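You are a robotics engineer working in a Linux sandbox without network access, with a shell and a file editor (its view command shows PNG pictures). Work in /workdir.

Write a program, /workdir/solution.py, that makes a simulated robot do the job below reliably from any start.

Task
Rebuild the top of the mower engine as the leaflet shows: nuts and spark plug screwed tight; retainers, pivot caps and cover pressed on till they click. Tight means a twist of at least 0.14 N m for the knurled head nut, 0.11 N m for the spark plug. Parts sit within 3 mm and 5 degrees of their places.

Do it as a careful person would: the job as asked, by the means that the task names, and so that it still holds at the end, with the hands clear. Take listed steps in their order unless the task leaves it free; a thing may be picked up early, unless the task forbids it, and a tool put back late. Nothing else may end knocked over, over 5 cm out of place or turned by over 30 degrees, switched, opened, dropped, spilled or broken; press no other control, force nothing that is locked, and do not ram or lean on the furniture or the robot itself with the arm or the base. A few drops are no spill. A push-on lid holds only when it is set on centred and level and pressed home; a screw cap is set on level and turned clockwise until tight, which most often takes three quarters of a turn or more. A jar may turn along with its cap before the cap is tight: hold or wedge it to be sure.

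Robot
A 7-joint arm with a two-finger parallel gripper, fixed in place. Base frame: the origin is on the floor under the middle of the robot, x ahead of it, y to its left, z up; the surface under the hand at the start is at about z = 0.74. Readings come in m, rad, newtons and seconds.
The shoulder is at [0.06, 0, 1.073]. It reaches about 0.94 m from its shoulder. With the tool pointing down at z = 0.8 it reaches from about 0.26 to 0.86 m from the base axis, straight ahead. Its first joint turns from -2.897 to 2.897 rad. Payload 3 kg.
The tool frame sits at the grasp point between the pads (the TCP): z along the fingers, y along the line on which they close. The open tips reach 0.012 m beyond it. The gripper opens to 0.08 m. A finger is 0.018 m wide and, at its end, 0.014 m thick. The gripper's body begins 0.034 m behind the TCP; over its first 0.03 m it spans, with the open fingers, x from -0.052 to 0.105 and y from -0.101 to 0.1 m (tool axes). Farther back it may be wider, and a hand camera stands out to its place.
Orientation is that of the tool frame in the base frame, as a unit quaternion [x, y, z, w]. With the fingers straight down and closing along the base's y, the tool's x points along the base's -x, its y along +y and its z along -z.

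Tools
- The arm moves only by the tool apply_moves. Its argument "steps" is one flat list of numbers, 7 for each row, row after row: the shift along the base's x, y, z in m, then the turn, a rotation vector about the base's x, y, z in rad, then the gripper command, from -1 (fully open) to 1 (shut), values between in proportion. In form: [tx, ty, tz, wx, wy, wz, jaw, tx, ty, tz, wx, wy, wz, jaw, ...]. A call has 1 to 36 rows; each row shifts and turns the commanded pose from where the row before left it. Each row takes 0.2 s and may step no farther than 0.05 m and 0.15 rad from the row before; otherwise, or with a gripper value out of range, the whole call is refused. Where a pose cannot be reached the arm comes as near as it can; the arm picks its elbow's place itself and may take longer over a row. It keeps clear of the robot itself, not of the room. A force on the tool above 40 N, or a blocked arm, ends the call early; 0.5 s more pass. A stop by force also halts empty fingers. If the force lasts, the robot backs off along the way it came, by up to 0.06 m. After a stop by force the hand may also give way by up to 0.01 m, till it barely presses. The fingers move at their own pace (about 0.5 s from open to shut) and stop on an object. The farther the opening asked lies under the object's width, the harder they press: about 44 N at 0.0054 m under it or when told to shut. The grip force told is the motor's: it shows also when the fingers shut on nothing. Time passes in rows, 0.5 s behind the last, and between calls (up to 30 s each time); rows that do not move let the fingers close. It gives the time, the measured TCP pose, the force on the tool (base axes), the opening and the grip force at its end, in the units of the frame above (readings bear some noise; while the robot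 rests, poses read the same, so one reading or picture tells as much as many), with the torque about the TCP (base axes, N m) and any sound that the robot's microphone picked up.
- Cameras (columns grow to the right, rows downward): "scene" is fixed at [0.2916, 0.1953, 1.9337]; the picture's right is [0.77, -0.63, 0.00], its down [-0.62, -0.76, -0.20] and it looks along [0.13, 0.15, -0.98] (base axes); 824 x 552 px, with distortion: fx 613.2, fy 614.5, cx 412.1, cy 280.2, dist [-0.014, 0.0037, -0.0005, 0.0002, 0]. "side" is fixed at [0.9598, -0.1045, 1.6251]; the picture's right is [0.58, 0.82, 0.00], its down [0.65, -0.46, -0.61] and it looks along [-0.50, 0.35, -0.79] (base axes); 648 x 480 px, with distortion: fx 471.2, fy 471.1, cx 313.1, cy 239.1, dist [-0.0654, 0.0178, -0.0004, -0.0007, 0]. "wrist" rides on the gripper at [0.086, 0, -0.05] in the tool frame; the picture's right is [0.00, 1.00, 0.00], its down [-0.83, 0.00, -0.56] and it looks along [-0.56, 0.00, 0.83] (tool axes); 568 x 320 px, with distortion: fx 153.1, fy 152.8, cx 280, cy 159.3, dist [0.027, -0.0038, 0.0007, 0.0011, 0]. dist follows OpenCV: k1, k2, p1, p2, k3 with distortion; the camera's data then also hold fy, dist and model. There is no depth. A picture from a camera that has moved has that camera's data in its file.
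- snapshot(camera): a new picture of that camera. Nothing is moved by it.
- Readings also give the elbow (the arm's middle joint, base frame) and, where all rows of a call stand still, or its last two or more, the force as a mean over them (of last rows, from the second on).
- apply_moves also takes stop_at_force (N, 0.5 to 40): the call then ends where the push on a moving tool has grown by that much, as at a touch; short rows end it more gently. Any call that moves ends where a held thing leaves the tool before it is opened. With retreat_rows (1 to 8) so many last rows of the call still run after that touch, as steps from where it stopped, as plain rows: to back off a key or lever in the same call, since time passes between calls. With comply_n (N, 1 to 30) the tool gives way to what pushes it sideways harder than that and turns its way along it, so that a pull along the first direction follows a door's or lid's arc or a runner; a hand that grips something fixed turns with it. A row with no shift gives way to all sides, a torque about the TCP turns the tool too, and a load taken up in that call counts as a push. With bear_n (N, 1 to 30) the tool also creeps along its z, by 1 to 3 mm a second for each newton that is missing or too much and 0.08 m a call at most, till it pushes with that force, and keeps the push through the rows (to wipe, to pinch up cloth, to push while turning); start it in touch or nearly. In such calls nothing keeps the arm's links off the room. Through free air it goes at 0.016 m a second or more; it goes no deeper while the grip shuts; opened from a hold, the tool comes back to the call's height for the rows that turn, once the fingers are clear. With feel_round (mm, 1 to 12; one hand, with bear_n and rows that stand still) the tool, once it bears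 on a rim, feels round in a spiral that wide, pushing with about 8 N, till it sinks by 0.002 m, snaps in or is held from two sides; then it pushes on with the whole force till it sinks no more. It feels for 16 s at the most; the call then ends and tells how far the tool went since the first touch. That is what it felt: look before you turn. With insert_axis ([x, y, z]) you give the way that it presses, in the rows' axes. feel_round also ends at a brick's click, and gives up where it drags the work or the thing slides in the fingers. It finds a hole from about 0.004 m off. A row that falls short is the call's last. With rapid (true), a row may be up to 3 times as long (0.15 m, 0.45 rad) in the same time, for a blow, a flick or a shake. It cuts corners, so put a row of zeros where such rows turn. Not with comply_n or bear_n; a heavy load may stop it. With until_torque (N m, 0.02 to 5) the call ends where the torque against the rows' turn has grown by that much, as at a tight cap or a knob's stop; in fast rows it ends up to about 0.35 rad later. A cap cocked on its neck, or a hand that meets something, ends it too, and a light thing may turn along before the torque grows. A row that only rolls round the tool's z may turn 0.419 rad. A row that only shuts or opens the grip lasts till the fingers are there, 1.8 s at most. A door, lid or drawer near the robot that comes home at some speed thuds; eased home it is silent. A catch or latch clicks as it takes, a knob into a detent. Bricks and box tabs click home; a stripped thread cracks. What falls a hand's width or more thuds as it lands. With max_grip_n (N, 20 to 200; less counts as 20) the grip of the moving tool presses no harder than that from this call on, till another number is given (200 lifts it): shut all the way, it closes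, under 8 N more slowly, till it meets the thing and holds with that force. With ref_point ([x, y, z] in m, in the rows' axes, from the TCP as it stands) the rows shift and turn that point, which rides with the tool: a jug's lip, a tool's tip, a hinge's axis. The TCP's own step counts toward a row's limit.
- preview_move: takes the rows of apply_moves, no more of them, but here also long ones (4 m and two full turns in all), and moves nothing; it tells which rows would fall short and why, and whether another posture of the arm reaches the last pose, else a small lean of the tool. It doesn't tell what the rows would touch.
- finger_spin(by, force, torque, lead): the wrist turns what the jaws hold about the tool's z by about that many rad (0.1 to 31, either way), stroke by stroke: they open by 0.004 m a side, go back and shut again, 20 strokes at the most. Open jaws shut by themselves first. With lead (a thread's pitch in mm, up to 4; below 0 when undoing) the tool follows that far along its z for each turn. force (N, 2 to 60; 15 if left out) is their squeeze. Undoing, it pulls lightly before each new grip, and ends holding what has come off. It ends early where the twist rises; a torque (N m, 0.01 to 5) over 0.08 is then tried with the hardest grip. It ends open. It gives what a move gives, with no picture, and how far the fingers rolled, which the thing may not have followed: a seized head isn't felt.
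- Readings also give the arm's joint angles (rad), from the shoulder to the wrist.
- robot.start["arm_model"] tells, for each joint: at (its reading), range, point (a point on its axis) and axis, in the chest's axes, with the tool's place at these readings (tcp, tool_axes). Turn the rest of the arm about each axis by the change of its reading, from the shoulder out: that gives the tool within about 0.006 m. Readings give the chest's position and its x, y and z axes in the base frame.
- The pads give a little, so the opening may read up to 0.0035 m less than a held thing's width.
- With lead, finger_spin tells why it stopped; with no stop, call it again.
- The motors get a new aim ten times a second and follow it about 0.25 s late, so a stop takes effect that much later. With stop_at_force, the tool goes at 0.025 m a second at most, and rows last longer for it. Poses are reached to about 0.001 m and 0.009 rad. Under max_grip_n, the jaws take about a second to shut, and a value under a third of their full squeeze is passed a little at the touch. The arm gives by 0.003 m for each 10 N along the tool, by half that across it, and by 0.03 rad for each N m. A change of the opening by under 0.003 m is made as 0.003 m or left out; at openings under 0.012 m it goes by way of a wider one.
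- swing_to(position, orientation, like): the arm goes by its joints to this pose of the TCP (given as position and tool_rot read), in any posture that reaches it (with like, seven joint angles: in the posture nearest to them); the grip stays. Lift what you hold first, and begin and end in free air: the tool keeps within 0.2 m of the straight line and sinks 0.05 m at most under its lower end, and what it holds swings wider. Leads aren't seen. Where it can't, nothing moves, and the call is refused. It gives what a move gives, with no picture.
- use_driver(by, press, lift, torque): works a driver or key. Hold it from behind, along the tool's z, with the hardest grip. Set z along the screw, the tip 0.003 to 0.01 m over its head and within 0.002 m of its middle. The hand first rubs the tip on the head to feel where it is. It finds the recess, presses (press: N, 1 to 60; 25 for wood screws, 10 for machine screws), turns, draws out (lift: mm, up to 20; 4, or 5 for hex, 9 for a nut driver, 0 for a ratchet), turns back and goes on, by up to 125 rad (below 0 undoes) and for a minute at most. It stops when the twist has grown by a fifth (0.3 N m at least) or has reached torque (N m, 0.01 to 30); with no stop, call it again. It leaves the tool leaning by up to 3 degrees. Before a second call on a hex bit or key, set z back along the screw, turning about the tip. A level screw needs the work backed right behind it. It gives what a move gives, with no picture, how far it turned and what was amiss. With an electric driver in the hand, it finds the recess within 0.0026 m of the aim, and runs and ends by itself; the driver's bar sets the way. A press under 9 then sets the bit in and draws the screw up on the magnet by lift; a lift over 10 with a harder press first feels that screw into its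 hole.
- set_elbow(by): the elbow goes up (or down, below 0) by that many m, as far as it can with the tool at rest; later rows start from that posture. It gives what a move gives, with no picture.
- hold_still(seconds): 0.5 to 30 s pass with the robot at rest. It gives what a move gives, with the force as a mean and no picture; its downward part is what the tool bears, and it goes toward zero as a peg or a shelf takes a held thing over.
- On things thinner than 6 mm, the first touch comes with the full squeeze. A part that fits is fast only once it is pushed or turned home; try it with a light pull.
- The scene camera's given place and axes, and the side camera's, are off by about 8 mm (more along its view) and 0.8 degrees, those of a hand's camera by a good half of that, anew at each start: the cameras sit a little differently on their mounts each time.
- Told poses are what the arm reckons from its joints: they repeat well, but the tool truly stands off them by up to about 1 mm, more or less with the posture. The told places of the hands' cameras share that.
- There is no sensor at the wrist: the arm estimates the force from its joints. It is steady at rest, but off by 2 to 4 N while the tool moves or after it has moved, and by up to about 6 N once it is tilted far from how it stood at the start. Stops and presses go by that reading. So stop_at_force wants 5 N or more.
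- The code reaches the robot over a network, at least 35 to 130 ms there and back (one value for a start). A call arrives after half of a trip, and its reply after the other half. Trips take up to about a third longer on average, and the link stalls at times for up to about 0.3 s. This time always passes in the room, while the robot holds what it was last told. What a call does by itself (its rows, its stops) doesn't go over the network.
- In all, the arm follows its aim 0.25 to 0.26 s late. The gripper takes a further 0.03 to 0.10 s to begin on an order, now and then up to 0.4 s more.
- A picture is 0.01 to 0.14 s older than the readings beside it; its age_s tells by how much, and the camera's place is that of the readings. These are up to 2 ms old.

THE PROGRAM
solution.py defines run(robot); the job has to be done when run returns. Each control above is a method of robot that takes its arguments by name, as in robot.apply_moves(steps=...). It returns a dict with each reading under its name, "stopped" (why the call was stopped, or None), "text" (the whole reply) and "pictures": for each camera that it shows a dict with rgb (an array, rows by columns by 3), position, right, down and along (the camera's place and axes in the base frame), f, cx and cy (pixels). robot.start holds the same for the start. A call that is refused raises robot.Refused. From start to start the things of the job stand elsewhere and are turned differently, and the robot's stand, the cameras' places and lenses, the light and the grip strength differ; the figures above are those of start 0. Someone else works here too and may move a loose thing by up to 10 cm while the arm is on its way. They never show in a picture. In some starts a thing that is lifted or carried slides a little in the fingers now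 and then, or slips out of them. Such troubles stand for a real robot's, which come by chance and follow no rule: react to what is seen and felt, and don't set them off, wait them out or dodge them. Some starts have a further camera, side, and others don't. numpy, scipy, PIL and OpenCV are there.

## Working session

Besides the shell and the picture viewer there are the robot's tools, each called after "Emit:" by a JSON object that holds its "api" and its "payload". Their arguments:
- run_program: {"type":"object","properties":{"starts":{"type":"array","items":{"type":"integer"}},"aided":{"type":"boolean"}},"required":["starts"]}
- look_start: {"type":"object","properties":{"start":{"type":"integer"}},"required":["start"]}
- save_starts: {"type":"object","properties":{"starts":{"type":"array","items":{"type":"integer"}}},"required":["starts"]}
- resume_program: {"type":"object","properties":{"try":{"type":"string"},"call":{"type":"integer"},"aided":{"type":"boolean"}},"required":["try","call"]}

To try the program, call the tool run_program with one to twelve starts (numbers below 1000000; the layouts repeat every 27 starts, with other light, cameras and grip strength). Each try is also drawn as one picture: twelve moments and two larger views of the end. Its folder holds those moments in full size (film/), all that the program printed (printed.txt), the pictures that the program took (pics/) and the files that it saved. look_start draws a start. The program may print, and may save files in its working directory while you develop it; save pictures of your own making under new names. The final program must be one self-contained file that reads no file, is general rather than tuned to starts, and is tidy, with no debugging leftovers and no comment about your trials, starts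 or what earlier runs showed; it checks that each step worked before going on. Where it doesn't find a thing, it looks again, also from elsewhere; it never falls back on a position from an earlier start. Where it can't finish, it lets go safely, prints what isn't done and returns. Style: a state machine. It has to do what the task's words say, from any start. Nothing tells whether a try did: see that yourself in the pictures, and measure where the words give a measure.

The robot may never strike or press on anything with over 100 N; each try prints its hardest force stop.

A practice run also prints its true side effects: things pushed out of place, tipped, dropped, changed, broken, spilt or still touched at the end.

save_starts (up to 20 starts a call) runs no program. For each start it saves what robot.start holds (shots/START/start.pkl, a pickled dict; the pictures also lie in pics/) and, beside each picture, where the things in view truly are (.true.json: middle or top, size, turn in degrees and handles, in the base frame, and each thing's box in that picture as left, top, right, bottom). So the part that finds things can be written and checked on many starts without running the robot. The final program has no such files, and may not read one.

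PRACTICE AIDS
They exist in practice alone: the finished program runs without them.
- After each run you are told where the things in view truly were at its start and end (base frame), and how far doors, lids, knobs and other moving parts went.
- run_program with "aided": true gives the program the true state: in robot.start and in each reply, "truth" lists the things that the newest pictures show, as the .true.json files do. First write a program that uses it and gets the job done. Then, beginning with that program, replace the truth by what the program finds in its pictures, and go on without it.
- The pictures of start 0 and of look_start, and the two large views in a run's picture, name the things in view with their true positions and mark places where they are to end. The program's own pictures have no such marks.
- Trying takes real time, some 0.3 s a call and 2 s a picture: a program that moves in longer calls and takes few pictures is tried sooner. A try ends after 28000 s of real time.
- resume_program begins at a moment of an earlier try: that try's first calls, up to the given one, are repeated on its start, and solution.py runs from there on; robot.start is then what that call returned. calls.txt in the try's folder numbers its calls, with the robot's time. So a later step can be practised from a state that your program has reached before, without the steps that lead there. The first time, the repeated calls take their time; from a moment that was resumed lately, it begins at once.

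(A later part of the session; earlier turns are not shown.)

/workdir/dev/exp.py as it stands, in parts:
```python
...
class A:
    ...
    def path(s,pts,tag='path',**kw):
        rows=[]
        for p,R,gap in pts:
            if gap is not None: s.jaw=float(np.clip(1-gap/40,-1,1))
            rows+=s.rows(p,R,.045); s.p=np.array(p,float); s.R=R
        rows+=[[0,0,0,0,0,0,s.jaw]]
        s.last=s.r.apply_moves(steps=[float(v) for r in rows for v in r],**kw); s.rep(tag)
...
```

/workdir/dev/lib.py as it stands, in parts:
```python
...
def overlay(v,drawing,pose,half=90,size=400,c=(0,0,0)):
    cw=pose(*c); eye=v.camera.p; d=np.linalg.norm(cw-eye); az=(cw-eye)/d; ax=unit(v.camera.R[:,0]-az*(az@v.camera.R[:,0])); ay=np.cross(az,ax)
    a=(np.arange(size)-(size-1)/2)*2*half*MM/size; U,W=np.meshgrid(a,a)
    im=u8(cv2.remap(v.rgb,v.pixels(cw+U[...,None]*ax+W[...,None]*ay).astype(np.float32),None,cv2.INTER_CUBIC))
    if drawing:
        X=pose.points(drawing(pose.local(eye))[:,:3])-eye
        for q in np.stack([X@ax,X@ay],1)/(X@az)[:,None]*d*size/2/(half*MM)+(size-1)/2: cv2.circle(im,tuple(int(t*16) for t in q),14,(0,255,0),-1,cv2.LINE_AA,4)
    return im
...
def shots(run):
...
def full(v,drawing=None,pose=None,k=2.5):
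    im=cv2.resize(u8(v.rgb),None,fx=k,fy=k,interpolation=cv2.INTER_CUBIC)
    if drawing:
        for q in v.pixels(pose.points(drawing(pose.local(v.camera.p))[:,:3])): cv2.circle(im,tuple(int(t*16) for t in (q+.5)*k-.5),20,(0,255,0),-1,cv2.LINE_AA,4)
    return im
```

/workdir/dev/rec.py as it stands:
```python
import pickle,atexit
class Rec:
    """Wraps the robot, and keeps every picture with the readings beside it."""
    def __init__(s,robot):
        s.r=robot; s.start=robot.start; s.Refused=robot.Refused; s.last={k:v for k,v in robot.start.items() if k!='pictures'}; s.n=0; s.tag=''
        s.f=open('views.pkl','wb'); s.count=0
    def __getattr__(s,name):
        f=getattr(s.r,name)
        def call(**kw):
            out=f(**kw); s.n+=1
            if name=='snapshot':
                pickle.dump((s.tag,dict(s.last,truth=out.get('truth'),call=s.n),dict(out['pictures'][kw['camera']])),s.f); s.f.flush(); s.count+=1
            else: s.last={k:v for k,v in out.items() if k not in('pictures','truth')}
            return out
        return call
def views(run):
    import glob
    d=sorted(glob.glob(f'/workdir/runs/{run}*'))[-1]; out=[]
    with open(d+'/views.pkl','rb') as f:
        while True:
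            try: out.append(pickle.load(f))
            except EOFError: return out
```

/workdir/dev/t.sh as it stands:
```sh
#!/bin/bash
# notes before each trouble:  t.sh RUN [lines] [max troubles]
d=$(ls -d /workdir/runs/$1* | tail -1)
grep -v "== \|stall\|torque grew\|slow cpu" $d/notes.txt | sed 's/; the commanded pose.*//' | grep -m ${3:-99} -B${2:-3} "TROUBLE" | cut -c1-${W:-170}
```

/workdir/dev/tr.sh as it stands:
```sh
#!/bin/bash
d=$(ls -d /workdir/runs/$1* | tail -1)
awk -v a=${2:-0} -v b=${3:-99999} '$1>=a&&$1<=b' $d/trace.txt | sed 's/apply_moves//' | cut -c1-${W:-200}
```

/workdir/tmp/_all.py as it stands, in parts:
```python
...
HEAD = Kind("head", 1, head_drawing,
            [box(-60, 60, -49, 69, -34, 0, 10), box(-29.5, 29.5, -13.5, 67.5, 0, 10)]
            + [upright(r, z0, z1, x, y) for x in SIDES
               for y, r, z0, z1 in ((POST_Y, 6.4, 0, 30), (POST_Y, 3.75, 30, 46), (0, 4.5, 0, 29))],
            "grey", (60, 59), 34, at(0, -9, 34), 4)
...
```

Emit:
{"api": "run_program", "payload": {"starts": [16,17,23,25,26,56,62,54,55,60,61,72], "aided": true}}

```text
start 16: the program ran to its end; ended at 1993 s after 1104 calls; force stops 0; side effects: none; picture: runs/056_start16/film.png
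truly, at the start (base frame, m): copper head gasket middle [0.298, 0.676, 0.755], turned -33.0 degrees; cylinder head middle [0.146, 0.537, 0.78], turned -60.0 degrees; push rod middle [0.64, 0.289, 0.808], turned -54.0 degrees; valve spring middle [0.214, 0.42, 0.75], turned 37.0 degrees; rocker arm middle [0.242, 0.816, 0.745], turned 105.0 degrees; push rod middle [0.669, 0.246, 0.808], turned -54.0 degrees; valve spring middle [0.723, 0.211, 0.75], turned -121.0 degrees; rocker arm middle [0.16, 0.75, 0.745], turned 76.0 degrees; knurled head nut middle [0.524, 0.184, 0.749], turned -122.0 degrees; knurled head nut middle [0.572, 0.428, 0.749], turned -121.0 degrees; knurled head nut middle [0.552, 0.256, 0.749], turned -95.0 degrees; knurled head nut middle [0.351, 0.277, 0.749], turned 136.0 degrees; spark plug middle [0.574, 0.361, 0.75], turned -47.0 degrees; spring retainer middle [0.611, 0.013, 0.744], turned 5.0 degrees; spring retainer middle [0.57, 0.156, 0.744], turned 39.0 degrees; red pivot cap middle [0.477, 0.568, 0.748], turned 104.0 degrees
truly, at the end (base frame, m): copper head gasket middle [0.386, 0.458, 0.901], turned -45.0 degrees; cylinder head middle [0.387, 0.458, 0.942], turned -45.0 degrees; push rod middle [0.429, 0.477, 0.903], turned -45.0 degrees; valve spring middle [0.368, 0.461, 0.945], turned 127.0 degrees; rocker arm middle [0.387, 0.481, 0.971], turned -45.0 degrees; push rod middle [0.407, 0.499, 0.903], turned -45.0 degrees; valve spring middle [0.391, 0.439, 0.945], turned 135.0 degrees; rocker arm middle [0.411, 0.459, 0.971], turned 136.0 degrees; knurled head nut middle [0.39, 0.393, 0.944], turned 42.0 degrees; knurled head nut middle [0.437, 0.44, 0.944], turned -139.0 degrees; knurled head nut middle [0.322, 0.461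, 0.944], turned 42.0 degrees; knurled head nut middle [0.369, 0.508, 0.944], turned -93.0 degrees; spark plug middle [0.356, 0.427, 0.958], turned -160.0 degrees; spring retainer middle [0.369, 0.462, 0.96], turned 96.0 degrees; spring retainer middle [0.391, 0.44, 0.96], turned 7.0 degrees; red pivot cap middle [0.388, 0.482, 0.978], turned 110.0 degrees
Trouble: the arm was stopped on its way.
Trouble: the arm was stopped on its way.
The engine's top is rebuilt.

start 17: the program ran to its end; ended at 1956 s after 1096 calls; force stops 0; side effects: none; picture: runs/056_start17/film.png
truly, at the start (base frame, m): copper head gasket middle [0.313, 0.665, 0.755], turned -30.0 degrees; cylinder head middle [0.226, 0.525, 0.78], turned -36.0 degrees; push rod middle [0.655, 0.265, 0.808], turned -43.0 degrees; valve spring middle [0.562, 0.142, 0.75], turned 34.0 degrees; rocker arm middle [0.134, 0.622, 0.745], turned 156.0 degrees; push rod middle [0.693, 0.229, 0.808], turned -43.0 degrees; valve spring middle [0.264, 0.409, 0.75], turned 72.0 degrees; rocker arm middle [0.232, 0.829, 0.745], turned 115.0 degrees; knurled head nut middle [0.675, 0.108, 0.749], turned -2.0 degrees; knurled head nut middle [0.754, 0.344, 0.749], turned 135.0 degrees; knurled head nut middle [0.622, 0.049, 0.749], turned 151.0 degrees; knurled head nut middle [0.641, 0.157, 0.749], turned 167.0 degrees; spark plug middle [0.612, 0.22, 0.75], turned 10.0 degrees; spring retainer middle [0.681, -0.011, 0.744], turned 46.0 degrees; spring retainer middle [0.64, 0.413, 0.744], turned 108.0 degrees; red pivot cap middle [0.55, 0.349, 0.748], turned -172.0 degrees
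truly, at the end (base frame, m): copper head gasket middle [0.456, 0.457, 0.901], turned -45.0 degrees; cylinder head middle [0.458, 0.458, 0.942], turned -45.0 degrees; push rod middle [0.5, 0.478, 0.903], turned -45.0 degrees; valve spring middle [0.44, 0.461, 0.945], turned 112.0 degrees; rocker arm middle [0.482, 0.458, 0.971], turned -45.0 degrees; push rod middle [0.477, 0.499, 0.903], turned -41.0 degrees; valve spring middle [0.463, 0.439, 0.945], turned 70.0 degrees; rocker arm middle [0.459, 0.481, 0.971], turned -45.0 degrees; knurled head nut middle [0.508, 0.44, 0.944], turned 153.0 degrees; knurled head nut middle [0.44, 0.508, 0.944], turned 178.0 degrees; knurled head nut middle [0.393, 0.461, 0.944], turned -45.0 degrees; knurled head nut middle [0.461, 0.393, 0.944], turned -47.0 degrees; spark plug middle [0.427, 0.426, 0.958], turned -174.0 degrees; spring retainer middle [0.463, 0.439, 0.96], turned 47.0 degrees; spring retainer middle [0.44, 0.462, 0.96], turned 113.0 degrees; red pivot cap middle [0.482, 0.459, 0.978], turned -34.0 degrees
The engine's top is rebuilt.

start 23: the program ran to its end; ended at 1780 s after 1024 calls; force stops 0; side effects: none; picture: runs/056_start23/film.png
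truly, at the start (base frame, m): copper head gasket middle [0.262, 0.651, 0.755], turned -45.0 degrees; cylinder head middle [0.154, 0.568, 0.78], turned 134.0 degrees; push rod middle [0.612, 0.236, 0.808], turned -46.0 degrees; valve spring middle [0.466, 0.302, 0.75], turned -56.0 degrees; rocker arm middle [0.033, 0.555, 0.745], turned 47.0 degrees; push rod middle [0.647, 0.197, 0.808], turned -46.0 degrees; valve spring middle [0.283, 0.319, 0.75], turned 80.0 degrees; rocker arm middle [0.196, 0.419, 0.745], turned 57.0 degrees; knurled head nut middle [0.265, 0.372, 0.749], turned -169.0 degrees; knurled head nut middle [0.565, 0.066, 0.749], turned -54.0 degrees; knurled head nut middle [0.541, 0.172, 0.749], turned -137.0 degrees; knurled head nut middle [0.342, 0.283, 0.749], turned -59.0 degrees; spark plug middle [0.596, 0.414, 0.75], turned -160.0 degrees; spring retainer middle [0.397, 0.273, 0.744], turned -99.0 degrees; spring retainer middle [0.325, 0.35, 0.744], turned -177.0 degrees; red pivot cap middle [0.478, 0.256, 0.748], turned -28.0 degrees
truly, at the end (base frame, m): copper head gasket middle [0.387, 0.457, 0.901], turned -45.0 degrees; cylinder head middle [0.387, 0.457, 0.942], turned -45.0 degrees; push rod middle [0.429, 0.476, 0.903], turned -45.0 degrees; valve spring middle [0.369, 0.462, 0.945], turned -86.0 degrees; rocker arm middle [0.411, 0.458, 0.971], turned -45.0 degrees; push rod middle [0.407, 0.5, 0.903], turned -45.0 degrees; valve spring middle [0.392, 0.439, 0.945], turned 66.0 degrees; rocker arm middle [0.387, 0.48, 0.971], turned -45.0 degrees; knurled head nut middle [0.369, 0.508, 0.944], turned -43.0 degrees; knurled head nut middle [0.322, 0.461, 0.944], turned 103.0 degrees; knurled head nut middle [0.39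, 0.393, 0.944], turned 22.0 degrees; knurled head nut middle [0.437, 0.44, 0.944], turned 87.0 degrees; spark plug middle [0.355, 0.426, 0.958], turned -160.0 degrees; spring retainer middle [0.391, 0.439, 0.96], turned -145.0 degrees; spring retainer middle [0.368, 0.461, 0.96], turned 157.0 degrees; red pivot cap middle [0.41, 0.458, 0.978], turned 64.0 degrees
The engine's top is rebuilt.

start 25: the program ran to its end; ended at 2304 s after 1285 calls; force stops 0; side effects: none; picture: runs/056_start25/film.png
truly, at the start (base frame, m): copper head gasket middle [0.49, 0.515, 0.755], turned -94.0 degrees; cylinder head middle [0.328, 0.535, 0.78], turned -175.0 degrees; push rod middle [0.474, 0.028, 0.808], turned -76.0 degrees; valve spring middle [0.367, 0.093, 0.75], turned -153.0 degrees; rocker arm middle [0.675, 0.286, 0.745], turned 64.0 degrees; push rod middle [0.486, -0.023, 0.808], turned -76.0 degrees; valve spring middle [0.657, 0.17, 0.75], turned 106.0 degrees; rocker arm middle [0.573, 0.636, 0.745], turned 8.0 degrees; knurled head nut middle [0.33, 0.319, 0.749], turned -80.0 degrees; knurled head nut middle [0.372, -0.07, 0.749], turned -143.0 degrees; knurled head nut middle [0.286, 0.093, 0.749], turned 157.0 degrees; knurled head nut middle [0.314, 0.22, 0.749], turned -122.0 degrees; spark plug middle [0.593, 0.075, 0.75], turned -75.0 degrees; spring retainer middle [0.699, 0.085, 0.744], turned -111.0 degrees; spring retainer middle [0.368, 0.023, 0.744], turned 40.0 degrees; red pivot cap middle [0.416, 0.145, 0.748], turned -112.0 degrees
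truly, at the end (base frame, m): copper head gasket middle [0.447, 0.3, 0.901], turned -90.0 degrees; cylinder head middle [0.447, 0.3, 0.942], turned -90.0 degrees; push rod middle [0.491, 0.283, 0.903], turned -90.0 degrees; valve spring middle [0.438, 0.316, 0.945], turned -31.0 degrees; rocker arm middle [0.464, 0.284, 0.971], turned -89.0 degrees; push rod middle [0.492, 0.317, 0.903], turned -90.0 degrees; valve spring middle [0.438, 0.284, 0.945], turned 60.0 degrees; rocker arm middle [0.464, 0.316, 0.971], turned -90.0 degrees; knurled head nut middle [0.47, 0.252, 0.944], turned 34.0 degrees; knurled head nut middle [0.404, 0.252, 0.944], turned 74.0 degrees; knurled head nut middle [0.404, 0.348, 0.944], turned -95.0 degrees; knurled head nut middle [0.47, 0.348, 0.944], turned -51.0 degrees; spark plug middle [0.403, 0.3, 0.958], turned -159.0 degrees; spring retainer middle [0.437, 0.316, 0.96], turned -66.0 degrees; spring retainer middle [0.437, 0.284, 0.96], turned 57.0 degrees; red pivot cap middle [0.464, 0.316, 0.978], turned -22.0 degrees
Trouble: a swing was stopped.
Trouble: the gasket has been moved.
Trouble: the gasket did not tip up.
Trouble: the gasket did not tip up.
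Trouble: there is no room to slide the gasket's stand.
Trouble: the fingers met something on their way to the nut.
The engine's top is rebuilt.

start 26: the program ran to its end; ended at 1783 s after 1048 calls; force stops 0; side effects: none; picture: runs/056_start26/film.png
truly, at the start (base frame, m): copper head gasket middle [0.391, 0.64, 0.755], turned -22.0 degrees; cylinder head middle [0.263, 0.499, 0.78], turned -45.0 degrees; push rod middle [0.805, 0.323, 0.808], turned -58.0 degrees; valve spring middle [0.52, 0.187, 0.75], turned -37.0 degrees; rocker arm middle [0.213, 0.593, 0.745], turned -66.0 degrees; push rod middle [0.832, 0.277, 0.808], turned -58.0 degrees; valve spring middle [0.367, 0.344, 0.75], turned -140.0 degrees; rocker arm middle [0.287, 0.705, 0.745], turned 161.0 degrees; knurled head nut middle [0.601, 0.246, 0.749], turned 76.0 degrees; knurled head nut middle [0.659, 0.332, 0.749], turned 21.0 degrees; knurled head nut middle [0.79, 0.171, 0.749], turned 110.0 degrees; knurled head nut middle [0.68, 0.231, 0.749], turned 103.0 degrees; spark plug middle [0.663, 0.018, 0.75], turned -44.0 degrees; spring retainer middle [0.785, 0.047, 0.744], turned 171.0 degrees; spring retainer middle [0.735, 0.16, 0.744], turned -59.0 degrees; red pivot cap middle [0.576, 0.274, 0.748], turned -52.0 degrees
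truly, at the end (base frame, m): copper head gasket middle [0.493, 0.422, 0.901], turned -45.0 degrees; cylinder head middle [0.493, 0.423, 0.942], turned -45.0 degrees; push rod middle [0.535, 0.442, 0.903], turned -45.0 degrees; valve spring middle [0.474, 0.428, 0.945], turned 53.0 degrees; rocker arm middle [0.493, 0.446, 0.971], turned 135.0 degrees; push rod middle [0.512, 0.465, 0.903], turned -39.0 degrees; valve spring middle [0.497, 0.404, 0.945], turned 174.0 degrees; rocker arm middle [0.516, 0.423, 0.971], turned -44.0 degrees; knurled head nut middle [0.475, 0.472, 0.944], turned 160.0 degrees; knurled head nut middle [0.496, 0.358, 0.944], turned 46.0 degrees; knurled head nut middle [0.543, 0.404, 0.944], turned -71.0 degrees; knurled head nut middle [0.429, 0.426, 0.944], turned -99.0 degrees; spark plug middle [0.462, 0.391, 0.958], turned -174.0 degrees; spring retainer middle [0.497, 0.404, 0.96], turned 171.0 degrees; spring retainer middle [0.474, 0.427, 0.96], turned 24.0 degrees; red pivot cap middle [0.516, 0.423, 0.978], turned 69.0 degrees
Trouble: the push rod does not go into its hole.
The engine's top is rebuilt.

start 56: the program ran to its end; ended at 1983 s after 1152 calls; force stops 0; side effects: none; picture: runs/056_start56/film.png
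truly, at the start (base frame, m): copper head gasket middle [0.753, 0.218, 0.755], turned -101.0 degrees; cylinder head middle [0.573, 0.184, 0.78], turned 51.0 degrees; push rod middle [0.855, -0.284, 0.808], turned -111.0 degrees; valve spring middle [0.747, -0.151, 0.75], turned 159.0 degrees; rocker arm middle [0.782, 0.428, 0.745], turned 1.0 degrees; push rod middle [0.835, -0.332, 0.808], turned -111.0 degrees; valve spring middle [0.545, -0.154, 0.75], turned -154.0 degrees; rocker arm middle [0.633, 0.499, 0.745], turned 131.0 degrees; knurled head nut middle [0.578, -0.387, 0.749], turned 160.0 degrees; knurled head nut middle [0.548, 0.014, 0.749], turned -110.0 degrees; knurled head nut middle [0.586, -0.343, 0.749], turned 153.0 degrees; knurled head nut middle [0.678, -0.247, 0.749], turned 52.0 degrees; spark plug middle [0.627, -0.146, 0.75], turned -75.0 degrees; spring retainer middle [0.677, -0.349, 0.744], turned 23.0 degrees; spring retainer middle [0.524, -0.359, 0.744], turned 109.0 degrees; red pivot cap middle [0.542, -0.267, 0.748], turned -44.0 degrees
truly, at the end (base frame, m): copper head gasket middle [0.697, 0.001, 0.901], turned -90.0 degrees; cylinder head middle [0.698, 0.0, 0.942], turned -90.0 degrees; push rod middle [0.741, -0.015, 0.903], turned -90.0 degrees; valve spring middle [0.689, 0.017, 0.945], turned -157.0 degrees; rocker arm middle [0.715, 0.016, 0.971], turned 90.0 degrees; push rod middle [0.742, 0.017, 0.903], turned -88.0 degrees; valve spring middle [0.688, -0.015, 0.945], turned 160.0 degrees; knurled head nut middle [0.72, -0.048, 0.944], turned -74.0 degrees; knurled head nut middle [0.72, 0.048, 0.944], turned -1.0 degrees; knurled head nut middle [0.654, -0.048, 0.944], turned -134.0 degrees; knurled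 head nut middle [0.654, 0.048, 0.944], turned 143.0 degrees; spark plug middle [0.654, 0.0, 0.958], turned 140.0 degrees; spring retainer middle [0.688, 0.016, 0.96], turned 68.0 degrees; spring retainer middle [0.688, -0.016, 0.96], turned 69.0 degrees; red pivot cap middle [0.715, 0.016, 0.978], turned 46.0 degrees; red pivot cap middle [0.715, -0.016, 0.978], turned -71.0 degrees
The engine's top is rebuilt.

start 62: the program ran to its end; ended at 1942 s after 1114 calls; force stops 0; side effects: none; picture: runs/056_start62/film.png
truly, at the start (base frame, m): copper head gasket middle [0.5, 0.654, 0.755], turned -97.0 degrees; cylinder head middle [0.295, 0.591, 0.78], turned -85.0 degrees; push rod middle [0.495, 0.126, 0.808], turned -71.0 degrees; valve spring middle [0.63, 0.381, 0.75], turned 129.0 degrees; rocker arm middle [0.392, 0.641, 0.745], turned 15.0 degrees; push rod middle [0.51, 0.076, 0.808], turned -71.0 degrees; valve spring middle [0.315, 0.323, 0.75], turned -33.0 degrees; rocker arm middle [0.656, 0.436, 0.745], turned -109.0 degrees; knurled head nut middle [0.31, 0.187, 0.749], turned -180.0 degrees; knurled head nut middle [0.584, 0.337, 0.749], turned -119.0 degrees; knurled head nut middle [0.388, -0.028, 0.749], turned -100.0 degrees; knurled head nut middle [0.609, 0.167, 0.749], turned -116.0 degrees; spark plug middle [0.601, 0.262, 0.75], turned 27.0 degrees; spring retainer middle [0.335, 0.25, 0.744], turned -14.0 degrees; spring retainer middle [0.337, -0.053, 0.744], turned 31.0 degrees; red pivot cap middle [0.335, 0.042, 0.748], turned 14.0 degrees
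truly, at the end (base frame, m): copper head gasket middle [0.446, 0.401, 0.901], turned -90.0 degrees; cylinder head middle [0.448, 0.4, 0.942], turned -90.0 degrees; push rod middle [0.491, 0.415, 0.903], turned -90.0 degrees; valve spring middle [0.438, 0.416, 0.945], turned 39.0 degrees; rocker arm middle [0.465, 0.384, 0.971], turned -90.0 degrees; push rod middle [0.492, 0.383, 0.903], turned -90.0 degrees; valve spring middle [0.438, 0.384, 0.945], turned -122.0 degrees; rocker arm middle [0.465, 0.416, 0.971], turned 89.0 degrees; knurled head nut middle [0.47, 0.352, 0.944], turned -52.0 degrees; knurled head nut middle [0.404, 0.448, 0.944], turned -1.0 degrees; knurled head nut middle [0.404, 0.352, 0.944], turned 44.0 degrees; knurled head nut middle [0.47, 0.448, 0.944], turned -3.0 degrees; spark plug middle [0.404, 0.4, 0.958], turned -160.0 degrees; spring retainer middle [0.438, 0.416, 0.96], turned 20.0 degrees; spring retainer middle [0.438, 0.384, 0.96], turned 23.0 degrees; red pivot cap middle [0.465, 0.384, 0.978], turned 135.0 degrees
Trouble: the cover keeps moving.
Trouble: there is no room to slide the gasket's stand.
Trouble: the arm was stopped on its way.
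The engine's top is rebuilt.

start 54: the program ran to its end; ended at 1789 s after 1053 calls; force stops 0; side effects: none; picture: runs/056_start54/film.png
truly, at the start (base frame, m): copper head gasket middle [0.352, 0.639, 0.755], turned -45.0 degrees; cylinder head middle [0.282, 0.479, 0.78], turned 61.0 degrees; push rod middle [0.792, 0.309, 0.808], turned -55.0 degrees; valve spring middle [0.792, 0.112, 0.75], turned -63.0 degrees; rocker arm middle [0.493, 0.662, 0.745], turned -95.0 degrees; push rod middle [0.821, 0.265, 0.808], turned -55.0 degrees; valve spring middle [0.622, 0.263, 0.75], turned -72.0 degrees; rocker arm middle [0.112, 0.561, 0.745], turned -97.0 degrees; knurled head nut middle [0.645, 0.06, 0.749], turned 83.0 degrees; knurled head nut middle [0.571, 0.204, 0.749], turned 74.0 degrees; knurled head nut middle [0.703, 0.12, 0.749], turned -41.0 degrees; knurled head nut middle [0.389, 0.279, 0.749], turned 146.0 degrees; spark plug middle [0.472, 0.281, 0.75], turned -160.0 degrees; spring retainer middle [0.594, 0.497, 0.744], turned -80.0 degrees; spring retainer middle [0.773, 0.195, 0.744], turned 91.0 degrees; red pivot cap middle [0.69, 0.368, 0.748], turned 101.0 degrees
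truly, at the end (base frame, m): copper head gasket middle [0.492, 0.422, 0.901], turned -45.0 degrees; cylinder head middle [0.494, 0.422, 0.942], turned -45.0 degrees; push rod middle [0.536, 0.442, 0.903], turned -45.0 degrees; valve spring middle [0.476, 0.425, 0.945], turned 26.0 degrees; push rod middle [0.512, 0.465, 0.903], turned -46.0 degrees; valve spring middle [0.499, 0.404, 0.945], turned -159.0 degrees; rocker arm middle [0.518, 0.423, 0.971], turned 136.0 degrees; knurled head nut middle [0.429, 0.426, 0.944], turned -140.0 degrees; knurled head nut middle [0.543, 0.404, 0.944], turned -117.0 degrees; knurled head nut middle [0.475, 0.472, 0.944], turned 112.0 degrees; knurled head nut middle [0.496, 0.358, 0.944], turned -58.0 degrees; spark plug middle [0.463, 0.391, 0.958], turned -174.0 degrees; spring retainer middle [0.498, 0.404, 0.96], turned 72.0 degrees; red pivot cap middle [0.517, 0.423, 0.978], turned 61.0 degrees; red pivot cap middle [0.494, 0.446, 0.978], turned -118.0 degrees; valve cover middle [0.505, 0.434, 0.971], turned -45.0 degrees
The engine's top is rebuilt.

start 55: the program ran to its end; ended at 1908 s after 1106 calls; force stops 0; side effects: none; picture: runs/056_start55/film.png
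truly, at the start (base frame, m): copper head gasket middle [0.602, 0.421, 0.755], turned -98.0 degrees; cylinder head middle [0.445, 0.407, 0.78], turned -93.0 degrees; push rod middle [0.645, -0.057, 0.808], turned -82.0 degrees; valve spring middle [0.63, -0.195, 0.75], turned 171.0 degrees; rocker arm middle [0.38, 0.65, 0.745], turned -133.0 degrees; push rod middle [0.651, -0.11, 0.808], turned -82.0 degrees; valve spring middle [0.474, -0.031, 0.75], turned -6.0 degrees; rocker arm middle [0.421, 0.261, 0.745], turned 174.0 degrees; knurled head nut middle [0.56, 0.028, 0.749], turned 115.0 degrees; knurled head nut middle [0.552, -0.074, 0.749], turned -113.0 degrees; knurled head nut middle [0.475, -0.227, 0.749], turned -165.0 degrees; knurled head nut middle [0.349, 0.083, 0.749], turned 63.0 degrees; spark plug middle [0.697, 0.105, 0.75], turned 115.0 degrees; spring retainer middle [0.364, 0.142, 0.744], turned 81.0 degrees; spring retainer middle [0.409, 0.097, 0.744], turned 92.0 degrees; red pivot cap middle [0.557, -0.209, 0.748], turned 95.0 degrees
truly, at the end (base frame, m): copper head gasket middle [0.546, 0.201, 0.901], turned -90.0 degrees; cylinder head middle [0.548, 0.2, 0.942], turned -90.0 degrees; push rod middle [0.591, 0.184, 0.903], turned -90.0 degrees; valve spring middle [0.538, 0.185, 0.945], turned 82.0 degrees; rocker arm middle [0.565, 0.184, 0.971], turned 90.0 degrees; push rod middle [0.591, 0.216, 0.903], turned -90.0 degrees; valve spring middle [0.538, 0.216, 0.945], turned 39.0 degrees; rocker arm middle [0.566, 0.217, 0.971], turned 91.0 degrees; knurled head nut middle [0.504, 0.248, 0.944], turned -133.0 degrees; knurled head nut middle [0.57, 0.248, 0.944], turned 1.0 degrees; knurled head nut middle [0.504, 0.152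, 0.944], turned -43.0 degrees; knurled head nut middle [0.57, 0.152, 0.944], turned 18.0 degrees; spark plug middle [0.504, 0.201, 0.958], turned 170.0 degrees; spring retainer middle [0.538, 0.216, 0.96], turned 158.0 degrees; spring retainer middle [0.538, 0.184, 0.96], turned 66.0 degrees; red pivot cap middle [0.565, 0.184, 0.978], turned -176.0 degrees
The engine's top is rebuilt.

start 60: the program ran to its end; ended at 1884 s after 1116 calls; force stops 0; side effects: none; picture: runs/056_start60/film.png
truly, at the start (base frame, m): copper head gasket middle [0.329, 0.614, 0.755], turned -34.0 degrees; cylinder head middle [0.198, 0.425, 0.78], turned -32.0 degrees; push rod middle [0.647, 0.195, 0.808], turned -44.0 degrees; valve spring middle [0.435, 0.099, 0.75], turned -81.0 degrees; rocker arm middle [0.155, 0.689, 0.745], turned -90.0 degrees; push rod middle [0.684, 0.158, 0.808], turned -44.0 degrees; valve spring middle [0.548, 0.044, 0.75], turned 44.0 degrees; rocker arm middle [0.277, 0.733, 0.745], turned 162.0 degrees; knurled head nut middle [0.502, 0.187, 0.749], turned 104.0 degrees; knurled head nut middle [0.406, 0.135, 0.749], turned 35.0 degrees; knurled head nut middle [0.722, 0.443, 0.749], turned -24.0 degrees; knurled head nut middle [0.369, 0.223, 0.749], turned -122.0 degrees; spark plug middle [0.72, -0.004, 0.75], turned 170.0 degrees; spring retainer middle [0.606, -0.013, 0.744], turned -123.0 degrees; spring retainer middle [0.765, 0.109, 0.744], turned 137.0 degrees; red pivot cap middle [0.575, 0.384, 0.748], turned -142.0 degrees
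truly, at the end (base frame, m): copper head gasket middle [0.421, 0.352, 0.901], turned -45.0 degrees; cylinder head middle [0.422, 0.351, 0.942], turned -44.0 degrees; push rod middle [0.464, 0.371, 0.903], turned -45.0 degrees; valve spring middle [0.427, 0.333, 0.945], turned -141.0 degrees; rocker arm middle [0.423, 0.375, 0.971], turned -44.0 degrees; push rod middle [0.442, 0.395, 0.903], turned -45.0 degrees; valve spring middle [0.404, 0.355, 0.945], turned 136.0 degrees; rocker arm middle [0.446, 0.352, 0.971], turned -44.0 degrees; knurled head nut middle [0.472, 0.334, 0.944], turned 160.0 degrees; knurled head nut middle [0.426, 0.287, 0.944], turned 105.0 degrees; knurled head nut middle [0.404, 0.402, 0.944], turned -165.0 degrees; knurled head nut middle [0.358, 0.355, 0.944], turned 36.0 degrees; spark plug middle [0.392, 0.32, 0.958], turned -173.0 degrees; spring retainer middle [0.427, 0.333, 0.96], turned -113.0 degrees; spring retainer middle [0.404, 0.355, 0.96], turned -131.0 degrees; red pivot cap middle [0.423, 0.375, 0.978], turned -53.0 degrees
Trouble: the fingers did not close on the rocker as they should.
The engine's top is rebuilt.

start 61: the program ran to its end; ended at 1821 s after 1037 calls; force stops 0; side effects: none; picture: runs/056_start61/film.png
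truly, at the start (base frame, m): copper head gasket middle [0.219, 0.649, 0.755], turned -54.0 degrees; cylinder head middle [0.056, 0.56, 0.78], turned -17.0 degrees; push rod middle [0.599, 0.321, 0.808], turned -39.0 degrees; valve spring middle [0.496, 0.193, 0.75], turned -144.0 degrees; rocker arm middle [0.022, 0.799, 0.745], turned -59.0 degrees; push rod middle [0.639, 0.287, 0.808], turned -39.0 degrees; valve spring middle [0.19, 0.338, 0.75], turned -84.0 degrees; rocker arm middle [0.165, 0.797, 0.745], turned -50.0 degrees; knurled head nut middle [0.348, 0.28, 0.749], turned -128.0 degrees; knurled head nut middle [0.176, 0.401, 0.749], turned 161.0 degrees; knurled head nut middle [0.568, 0.238, 0.749], turned 146.0 degrees; knurled head nut middle [0.596, 0.207, 0.749], turned -75.0 degrees; spark plug middle [0.483, 0.491, 0.75], turned -111.0 degrees; spring retainer middle [0.297, 0.284, 0.744], turned -127.0 degrees; spring retainer middle [0.667, 0.233, 0.744], turned 15.0 degrees; red pivot cap middle [0.237, 0.35, 0.748], turned 122.0 degrees
truly, at the end (base frame, m): copper head gasket middle [0.315, 0.457, 0.901], turned -45.0 degrees; cylinder head middle [0.316, 0.459, 0.942], turned -45.0 degrees; push rod middle [0.358, 0.478, 0.903], turned -45.0 degrees; valve spring middle [0.298, 0.463, 0.945], turned -53.0 degrees; rocker arm middle [0.34, 0.459, 0.971], turned 135.0 degrees; push rod middle [0.336, 0.5, 0.903], turned -45.0 degrees; valve spring middle [0.321, 0.441, 0.945], turned -174.0 degrees; rocker arm middle [0.317, 0.482, 0.971], turned 135.0 degrees; knurled head nut middle [0.32, 0.393, 0.944], turned -82.0 degrees; knurled head nut middle [0.298, 0.508, 0.944], turned -90.0 degrees; knurled head nut middle [0.366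, 0.44, 0.944], turned -111.0 degrees; knurled head nut middle [0.252, 0.461, 0.944], turned 44.0 degrees; spark plug middle [0.285, 0.427, 0.958], turned -160.0 degrees; spring retainer middle [0.32, 0.44, 0.96], turned 128.0 degrees; spring retainer middle [0.298, 0.463, 0.96], turned -45.0 degrees; red pivot cap middle [0.339, 0.459, 0.978], turned -150.0 degrees
The engine's top is rebuilt.

start 72: the program ran to its end; ended at 1976 s after 1147 calls; force stops 0; side effects: none; picture: runs/056_start72/film.png
truly, at the start (base frame, m): copper head gasket middle [0.758, 0.105, 0.755], turned -107.0 degrees; cylinder head middle [0.528, 0.128, 0.78], turned 175.0 degrees; push rod middle [0.678, -0.379, 0.808], turned -94.0 degrees; valve spring middle [0.511, -0.278, 0.75], turned -148.0 degrees; rocker arm middle [0.536, 0.299, 0.745], turned 19.0 degrees; push rod middle [0.673, -0.431, 0.808], turned -94.0 degrees; valve spring middle [0.749, -0.436, 0.75], turned 61.0 degrees; rocker arm middle [0.757, 0.235, 0.745], turned -28.0 degrees; knurled head nut middle [0.715, -0.267, 0.749], turned 169.0 degrees; knurled head nut middle [0.462, -0.106, 0.749], turned 162.0 degrees; knurled head nut middle [0.642, -0.51, 0.749], turned 169.0 degrees; knurled head nut middle [0.888, -0.24, 0.749], turned -175.0 degrees; spark plug middle [0.781, -0.227, 0.75], turned -84.0 degrees; spring retainer middle [0.548, -0.519, 0.744], turned 118.0 degrees; spring retainer middle [0.672, -0.25, 0.744], turned 77.0 degrees; red pivot cap middle [0.761, -0.534, 0.748], turned -120.0 degrees
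truly, at the end (base frame, m): copper head gasket middle [0.647, -0.1, 0.901], turned -90.0 degrees; cylinder head middle [0.647, -0.101, 0.942], turned -90.0 degrees; push rod middle [0.69, -0.115, 0.903], turned -90.0 degrees; valve spring middle [0.637, -0.117, 0.945], turned 167.0 degrees; rocker arm middle [0.664, -0.117, 0.971], turned -90.0 degrees; push rod middle [0.691, -0.083, 0.903], turned -90.0 degrees; valve spring middle [0.637, -0.085, 0.945], turned 67.0 degrees; rocker arm middle [0.664, -0.085, 0.971], turned 90.0 degrees; knurled head nut middle [0.604, -0.052, 0.944], turned -95.0 degrees; knurled head nut middle [0.67, -0.052, 0.944], turned -92.0 degrees; knurled head nut middle [0.604, -0.148, 0.944], turned -106.0 degrees; knurled head nut middle [0.67, -0.148, 0.944], turned -161.0 degrees; spark plug middle [0.603, -0.101, 0.958], turned 141.0 degrees; spring retainer middle [0.637, -0.117, 0.96], turned 69.0 degrees; spring retainer middle [0.636, -0.085, 0.96], turned 114.0 degrees; red pivot cap middle [0.663, -0.084, 0.978], turned -45.0 degrees
The engine's top is rebuilt.
```

```bash
cd /workdir; for s in 16 25 62 26 60; do echo "=== $s"; dev/t.sh 056_start$s 4 | cut -c1-200; done; grep -h " head n=" runs/056_*/notes.txt | cut -c1-120
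```

```text
=== 16
[921 v65 t1635] inspect push rod None 0 match=0.58 seen=1.00 at=(2.6,-0.79,0.00) turn=0.62 share=0.00
[925 v66 t1644] sight rocker match=0.97 seen=1.00 share=0.75 moved=1.30
[931 v66 t1653] grip rocker gap=15.4 force=35.5 miss=(0.79,-0.00,0.20) cost=0.00
[932 v66 t1654] !! {'stopped': 'stopped in row 6: the held thing left the tool
[932 v66 t1654] TROUBLE the arm was stopped on its way 
--
[1057 v86 t1894] sight cover match=0.96 seen=1.00 share=0.85 moved=0.27
[1061 v87 t1905] sight cover match=0.96 seen=1.00 share=0.77 moved=0.13
[1068 v87 t1916] grip cover gap=67.0 force=35.7 miss=(-0.13,0.00,0.50) cost=0.00
[1069 v87 t1917] !! {'stopped': 'stopped in row 5: the held thing left the tool
[1069 v87 t1917] TROUBLE the arm was stopped on its way 
=== 25
[48 v14 t83] relocate head at=(-243.7,-109.2,-126.0)
[52 v15 t107] sight head match=0.75 seen=1.00 share=0.84 moved=1.48
[60 v15 t119] grip head gap=60.1 force=38.0 miss=(-0.55,0.00,0.10) cost=0.00
[64 v15 t127] !! {'stopped': 'the held thing left the tool
[64 v15 t127] TROUBLE a swing was stopped 
--
[70 v17 t136] sight head match=0.81 seen=0.84 share=0.74 moved=0.18
[78 v17 t148] grip head gap=60.1 force=37.5 miss=(-0.07,0.00,0.40) cost=0.00
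[94 v19 t177] sight gasket match=0.38 seen=1.00 share=0.57 moved=15.3
[98 v20 t189] search gasket moved=14.9
[98 v20 t189] TROUBLE the gasket has been moved 
--
[134 v25 t260] measure gasket match=0.88 seen=1.00 at=(-1.74,-1.12,-0.02) turn=(-0.47,-0.37,-1.07)
[134 v25 t260] measure gasket's stand match=0.88 seen=0.53 at=(-0.04,0.09,0.00) turn=(0.00,0.00,0.28)
[134 v25 t260] offset left=(0.23,-0.77,0.00) yaw=-4.9
[139 v26 t273] leaning slant=0.00 match=0.36 seen=0.97 edge=(5.0,34.5,-0.26) turn=(1.32,51.9,1.14) foot=(35.2,8.8,-5.5)
[140 v26 t279] TROUBLE the gasket did not tip up 
--
[187 v36 t374] measure gasket match=0.91 seen=1.00 at=(0.66,-0.16,0.16) turn=(-0.00,-0.32,-0.08)
[187 v36 t374] measure gasket's stand match=0.82 seen=0.51 at=(-0.04,0.07,0.00) turn=(0.00,0.00,0.07)
[187 v36 t374] offset left=(-1.63,-0.07,0.00) yaw=-2.5
[192 v37 t388] leaning slant=0.00 match=0.29 seen=0.97 edge=(-4.6,42.0,15.4) turn=(1.43,46.4,-0.90) foot=(46.8,13.8,-15.2)
[193 v37 t393] TROUBLE the gasket did not tip up 
--
[232 v43 t463] gasket stop x=0 y=0 above=43.2
[236 v43 t468] gasket stop x=1.20 y=0.00 above=43.7
[240 v43 t473] gasket stop x=0.60 y=1.04 above=43.8
[247 v44 t487] inspect gasket 90 0 match=0.66 seen=0.93 at=(-0.24,-0.50,0.00) turn=0.24 share=0.66
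[247 v44 t487] TROUBLE there is no room to slide the gasket's stand 
--
[308 v50 t607] lower above=7.4 off=(0.08,-0.21) force=(-3.4,1.60,3.8)
[311 v50 t615] pull risen=0.10 force=(-2.2,2.6,-6.1)
[421 v51 t784] inspect nut None 0 match=0.92 seen=1.00 at=(-0.01,-0.48,0.00) turn=0.00 share=0.84
[425 v52 t794] sight nut match=0.76 seen=1.00 share=0.71 moved=2.0
[429 v52 t799] TROUBLE the fingers met something on their way to the nut 
=== 62
[72 v17 t144] sight cover match=1.00 seen=1.00 share=0.80 moved=0.21
[74 v18 t146] sight cover match=0.98 seen=1.00 share=0.80 moved=0.05
[76 v19 t147] sight cover match=1.00 seen=1.00 share=0.80 moved=0.38
[78 v20 t149] sight cover match=1.00 seen=1.00 share=0.80 moved=0.31
[78 v20 t149] TROUBLE the cover keeps moving 
--
[161 v28 t302] pinch gap=1.10
[161 v28 t302] held tcp=(-59.0,11.7,-0.75)
[167 v30 t311] held gasket aimed=0.94 match=0.88 at=(0.38,-0.07,0.11) turn=-0.80 steep=0.96
[177 v31 t332] inspect gasket 90 0 match=0.67 seen=1.00 at=(-0.37,-1.54,0.00) turn=0.09 share=0.66
[177 v31 t332] TROUBLE there is no room to slide the gasket's stand 
--
[846 v55 t1411] relocate spring at=(21.2,192.6,-160.0)
[850 v56 t1421] sight spring match=0.92 seen=1.00 share=0.79 moved=2.9
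[856 v56 t1430] grip spring gap=19.5 force=32.6 miss=(0.11,0.00,-0.10) cost=9.0
[859 v56 t1438] !! {'stopped': 'stopped in row 17: the arm was blocked (forearm on something outside)
[859 v56 t1438] TROUBLE the arm was stopped on its way 
=== 26
[865 v63 t1439] rod tip match=0.56 shift=(-4.7,-0.37,0.86)
[869 v63 t1447] lower above=95.3 off=(-16.6,-0.09) force=(-0.70,-1.00,0.00)
[870 v63 t1448] lower above=95.3 off=(-16.6,-0.09) force=(-1.60,0.50,0.00)
[871 v63 t1465] feel above=94.8 off=(-18.2,0.31,-93.0) clicked=0
[872 v63 t1467] TROUBLE the push rod does not go into its hole 
=== 60
[25 v7 t43] calibrate match=0.93 mount=(-1.06,0.33,-1.31,-7.0,20.4,-14.7) z=899.5
[50 v14 t84] relocate rocker at=(-424.4,68.0,-160.0)
[54 v15 t106] sight rocker match=0.84 seen=1.00 share=0.78 moved=2.9
[60 v15 t114] grip rocker gap=0.00 force=22.0 miss=(-0.27,-0.00,-0.30) cost=0.00
[60 v15 t114] TROUBLE the fingers did not close on the rocker as they should 
[636 v41 t1142] head n=2 match=0.67 seen=1.00 at=(0.27,0.53,35.5) yaw=-0.54
[651 v49 t1169] head n=2 match=1.00 seen=1.00 at=(0.47,0.53,35.5) yaw=0.22
[592 v41 t1025] head n=2 match=0.64 seen=1.00 at=(0.03,-0.67,35.5) yaw=0.69
[809 v65 t1462] head n=2 match=0.65 seen=0.93 at=(0.06,-0.27,35.5) yaw=-0.18
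[615 v41 t1023] head n=2 match=0.83 seen=1.00 at=(-0.05,-0.15,35.5) yaw=0.29
[621 v44 t1064] head n=2 match=0.71 seen=1.00 at=(0.90,0.48,35.5) yaw=0.10
[693 v44 t1214] head n=2 match=0.91 seen=0.92 at=(-0.61,0.56,35.5) yaw=-0.12
[719 v52 t1232] head n=2 match=0.84 seen=0.84 at=(-0.13,0.44,35.5) yaw=0.14
[716 v58 t1223] head n=2 match=0.64 seen=1.00 at=(0.61,0.12,35.5) yaw=0.27
[607 v43 t1068] head n=2 match=0.95 seen=0.97 at=(-0.56,0.62,35.5) yaw=-0.03
[702 v49 t1190] head n=2 match=0.66 seen=1.00 at=(-0.03,0.87,35.5) yaw=-0.54
[732 v46 t1258] head n=2 match=0.67 seen=1.00 at=(0.79,-0.32,35.5) yaw=-0.25
```

```bash
cd /workdir; dev/tr.sh 056_start62 846 864 | cut -c1-260; ls runs/056_start62/ck | grep "08[45]"; echo; dev/tr.sh 056_start25 421 432 | cut -c1-220
```

```text
847  n6  t1413.1 p[0.4377, 0.3835, 1.0739] F[-0.2, 0.0, -0.4] T[0.19, -0.04, 0.03] g0.0242 0.1 q[0.728, -0.031, 0.066, 2.101, -0.002, 1.068, 1.59] 
848 swing_to n0  t1418.6 p[0.6421, 0.3658, 1.0874] F[-1.2, 1.6, -1.5] T[-0.08, -0.06, -0.08] g0.0242 0.1 q[0.443, 0.506, 0.047, 1.318, 0.281, 1.424, -1.93] 
849  n11  t1421.3 p[0.6419, 0.3653, 0.812] F[-0.4, 1.4, -1.1] T[0.2, -0.04, -0.17] g0.0291 0.0 q[0.445, 0.81, 0.068, 1.539, 0.319, 0.908, -2.07] 
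851  n3  t1422.6 p[0.6377, 0.3724, 0.7922] F[-1.3, 0.9, -1.6] T[0.2, -0.08, -0.22] g0.0291 0.1 q[0.45, 0.852, 0.077, 1.52, 0.318, 0.892, -2.07] 
852  n3  t1423.8 p[0.6386, 0.3723, 0.7921] F[-1.2, 1.0, -1.8] T[0.18, -0.13, -0.26] g0.0291 0.1 q[0.45, 0.853, 0.077, 1.515, 0.316, 0.894, -2.07] 
853  n3  t1424.9 p[0.6386, 0.3723, 0.7921] F[-1.2, 1.0, -1.9] T[0.19, -0.13, -0.25] g0.0291 0.0 q[0.45, 0.853, 0.077, 1.515, 0.316, 0.894, -2.07] 
854  n10 {'stop_at_force': 8} t1427.5 p[0.6317, 0.379, 0.7637] F[-1.3, 1.4, -1.2] T[0.17, -0.12, 0.02] g0.0291 0.1 q[0.48, 0.901, 0.059, 1.51, 0.347, 0.848, -2.079] 
855  n3  t1428.9 p[0.6317, 0.3791, 0.7638] F[-1.3, 1.4, -1.2] T[0.15, -0.14, 0.02] g0.0291 0.0 q[0.48, 0.901, 0.059, 1.51, 0.347, 0.848, -2.079] 
856  n1  t1429.8 p[0.6317, 0.3791, 0.7637] F[-1.3, 1.4, -1.3] T[0.16, -0.12, 0.02] g0.0195 32.6 q[0.48, 0.901, 0.059, 1.51, 0.347, 0.848, -2.079] 
857  n6  t1431.6 p[0.6424, 0.368, 0.8115] F[0.1, 0.6, -2.3] T[0.18, 0.18, 0.01] g0.0195 32.5 q[0.454, 0.819, 0.059, 1.52, 0.326, 0.923, -2.075] 
858  n11  t1434.3 p[0.6422, 0.3683, 1.088] F[-1.0, 0.0, -2.5] T[0.29, -0.01, -0.07] g0.0195 33.0 q[0.442, 0.511, 0.054, 1.309, 0.278, 1.426, -1.923] 
859  n18  t1438.5 p[0.6438, 0.2805, 0.8297] F[1.4, 1.6, 0.0] T[0.17, 0.22, -0.08] g0.0195 32.5 q[0.867, 0.625, -0.374, 2.033, 0.515, 0.237, -0.14] {'stopped': 'stopped in row 17: the arm was blocked (
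860  n13 {'stop_at_force': 20} t1441.7 p[0.643, 0.2806, 0.8734] F[0.9, 0.5, -1.5] T[0.21, 0.05, -0.09] g0.0195 33.6 q[0.93, 0.532, -0.454, 2.059, 0.445, 0.312, -0.091] {'the forearm leant on something
861  n10  t1444.3 p[0.6428, 0.2802, 1.087] F[-0.2, 1.8, -1.2] T[-0.06, -0.06, -0.12] g0.0195 33.1 q[1.1, 0.171, -0.668, 1.953, 0.073, 0.74, 0.155] 
862 swing_to n0  t1446.3 p[0.4366, 0.415, 1.0881] F[-0.2, 1.5, -0.3] T[0.28, -0.11, -0.16] g0.0195 32.8 q[0.833, -0.115, 0.005, 2.258, -0.028, 0.684, 0.073] 
863  n6  t1448.1 p[0.4379, 0.4145, 1.0153] F[-0.3, 0.9, -1.6] T[0.14, -0.08, 0.06] g0.0195 32.9 q[0.822, -0.014, 0.012, 2.344, -0.037, 0.496, 0.082] 
0845_CHECK.pkl
0845_FASTEN.pkl
0846_FETCH.pkl
0846_PREPARE.pkl
0859_RECOVER.pkl

422  n6  t786.1 p[0.4702, 0.3467, 1.075] F[-1.8, 1.9, 0.5] T[-0.12, -0.13, -0.08] g0.0238 0.0 q[0.511, -0.035, 0.188, 2.1, 0.009, 1.075, -1.114] 
423 swing_to n0  t790.6 p[0.4313, -0.0814, 1.0827] F[-1.1, 2.7, 0.1] T[-0.15, -0.02, -0.09] g0.0238 0.0 q[-0.23, -0.531, 0.012, 2.564, 0.012, 1.105, 1.606] 
424  n12  t793.6 p[0.3929, -0.0727, 0.8037] F[-1.9, 1.0, 1.7] T[0.15, -0.2, -0.09] g0.0277 0.1 q[-0.253, 0.106, 0.028, 2.889, -0.051, 0.15, 1.66] 
426  n3  t795.1 p[0.3851, -0.0734, 0.7857] F[-0.4, 4.5, 4.7] T[-0.29, -0.09, 0.07] g0.0277 0.0 q[-0.241, 0.175, 0.003, 2.896, -0.073, 0.075, 1.669] 
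427  n3  t796.3 p[0.385, -0.0734, 0.7858] F[-0.5, 3.6, 2.9] T[-0.17, -0.16, 0.01] g0.0277 0.0 q[-0.248, 0.176, 0.009, 2.901, -0.068, 0.061, 1.663] 
428  n3  t797.5 p[0.385, -0.0734, 0.7858] F[-0.4, 3.6, 2.9] T[-0.17, -0.15, 0.01] g0.0277 0.1 q[-0.248, 0.176, 0.009, 2.901, -0.068, 0.061, 1.663] 
429  n10 {'stop_at_force': 8} t799.3 p[0.3777, -0.0711, 0.7703] F[-1.7, 1.6, -0.2] T[-0.04, -0.17, -0.08] g0.0277 0.1 q[-0.248, 0.234, 0.009, 2.901, -0.068, 0.01, 1.656] {'stopped': "stopped in row 6:
430  n12 {'stop_at_force': 20} t802.3 p[0.3768, -0.0713, 0.8152] F[-2.6, 1.4, -0.8] T[-0.1, -0.23, -0.21] g0.0277 0.0 q[-0.291, 0.026, 0.068, 2.944, -0.002, 0.175, 1.607] 
431  n3  t803.7 p[0.3924, -0.0752, 0.8032] F[-1.7, 3.2, 3.0] T[-0.26, -0.15, 0.07] g0.0277 0.1 q[-0.29, 0.108, 0.058, 2.894, -0.021, 0.134, 1.625] 
```

```bash
cd /workdir; cat > tmp/x4.py <<'E'
import sys; sys.path.insert(0,'/workdir/dev')
from lib import *
ims=[]
for run,idx in (('056_start16',(39,40)),('056_start23',(39,40))):
    S=shots(run)
    for i in idx:
        v=S[i]; head=[t for t in v.mounted if t.kind is HEAD][0]
        ims.append(overlay(v,head_holes_drawing,head.pose,70,400,(0,10,0)))
S=shots('056_start25')
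for i in (25,36):
    ims.append(cv2.resize(full(S[i],k=1.41),(800,451))[:400])
top=np.hstack(ims[:4]); bot=np.hstack(ims[4:])
cv2.imwrite('tmp/a.png',np.vstack([top,bot])[...,::-1])
E
python tmp/x4.py
```

```text
(no output)
```

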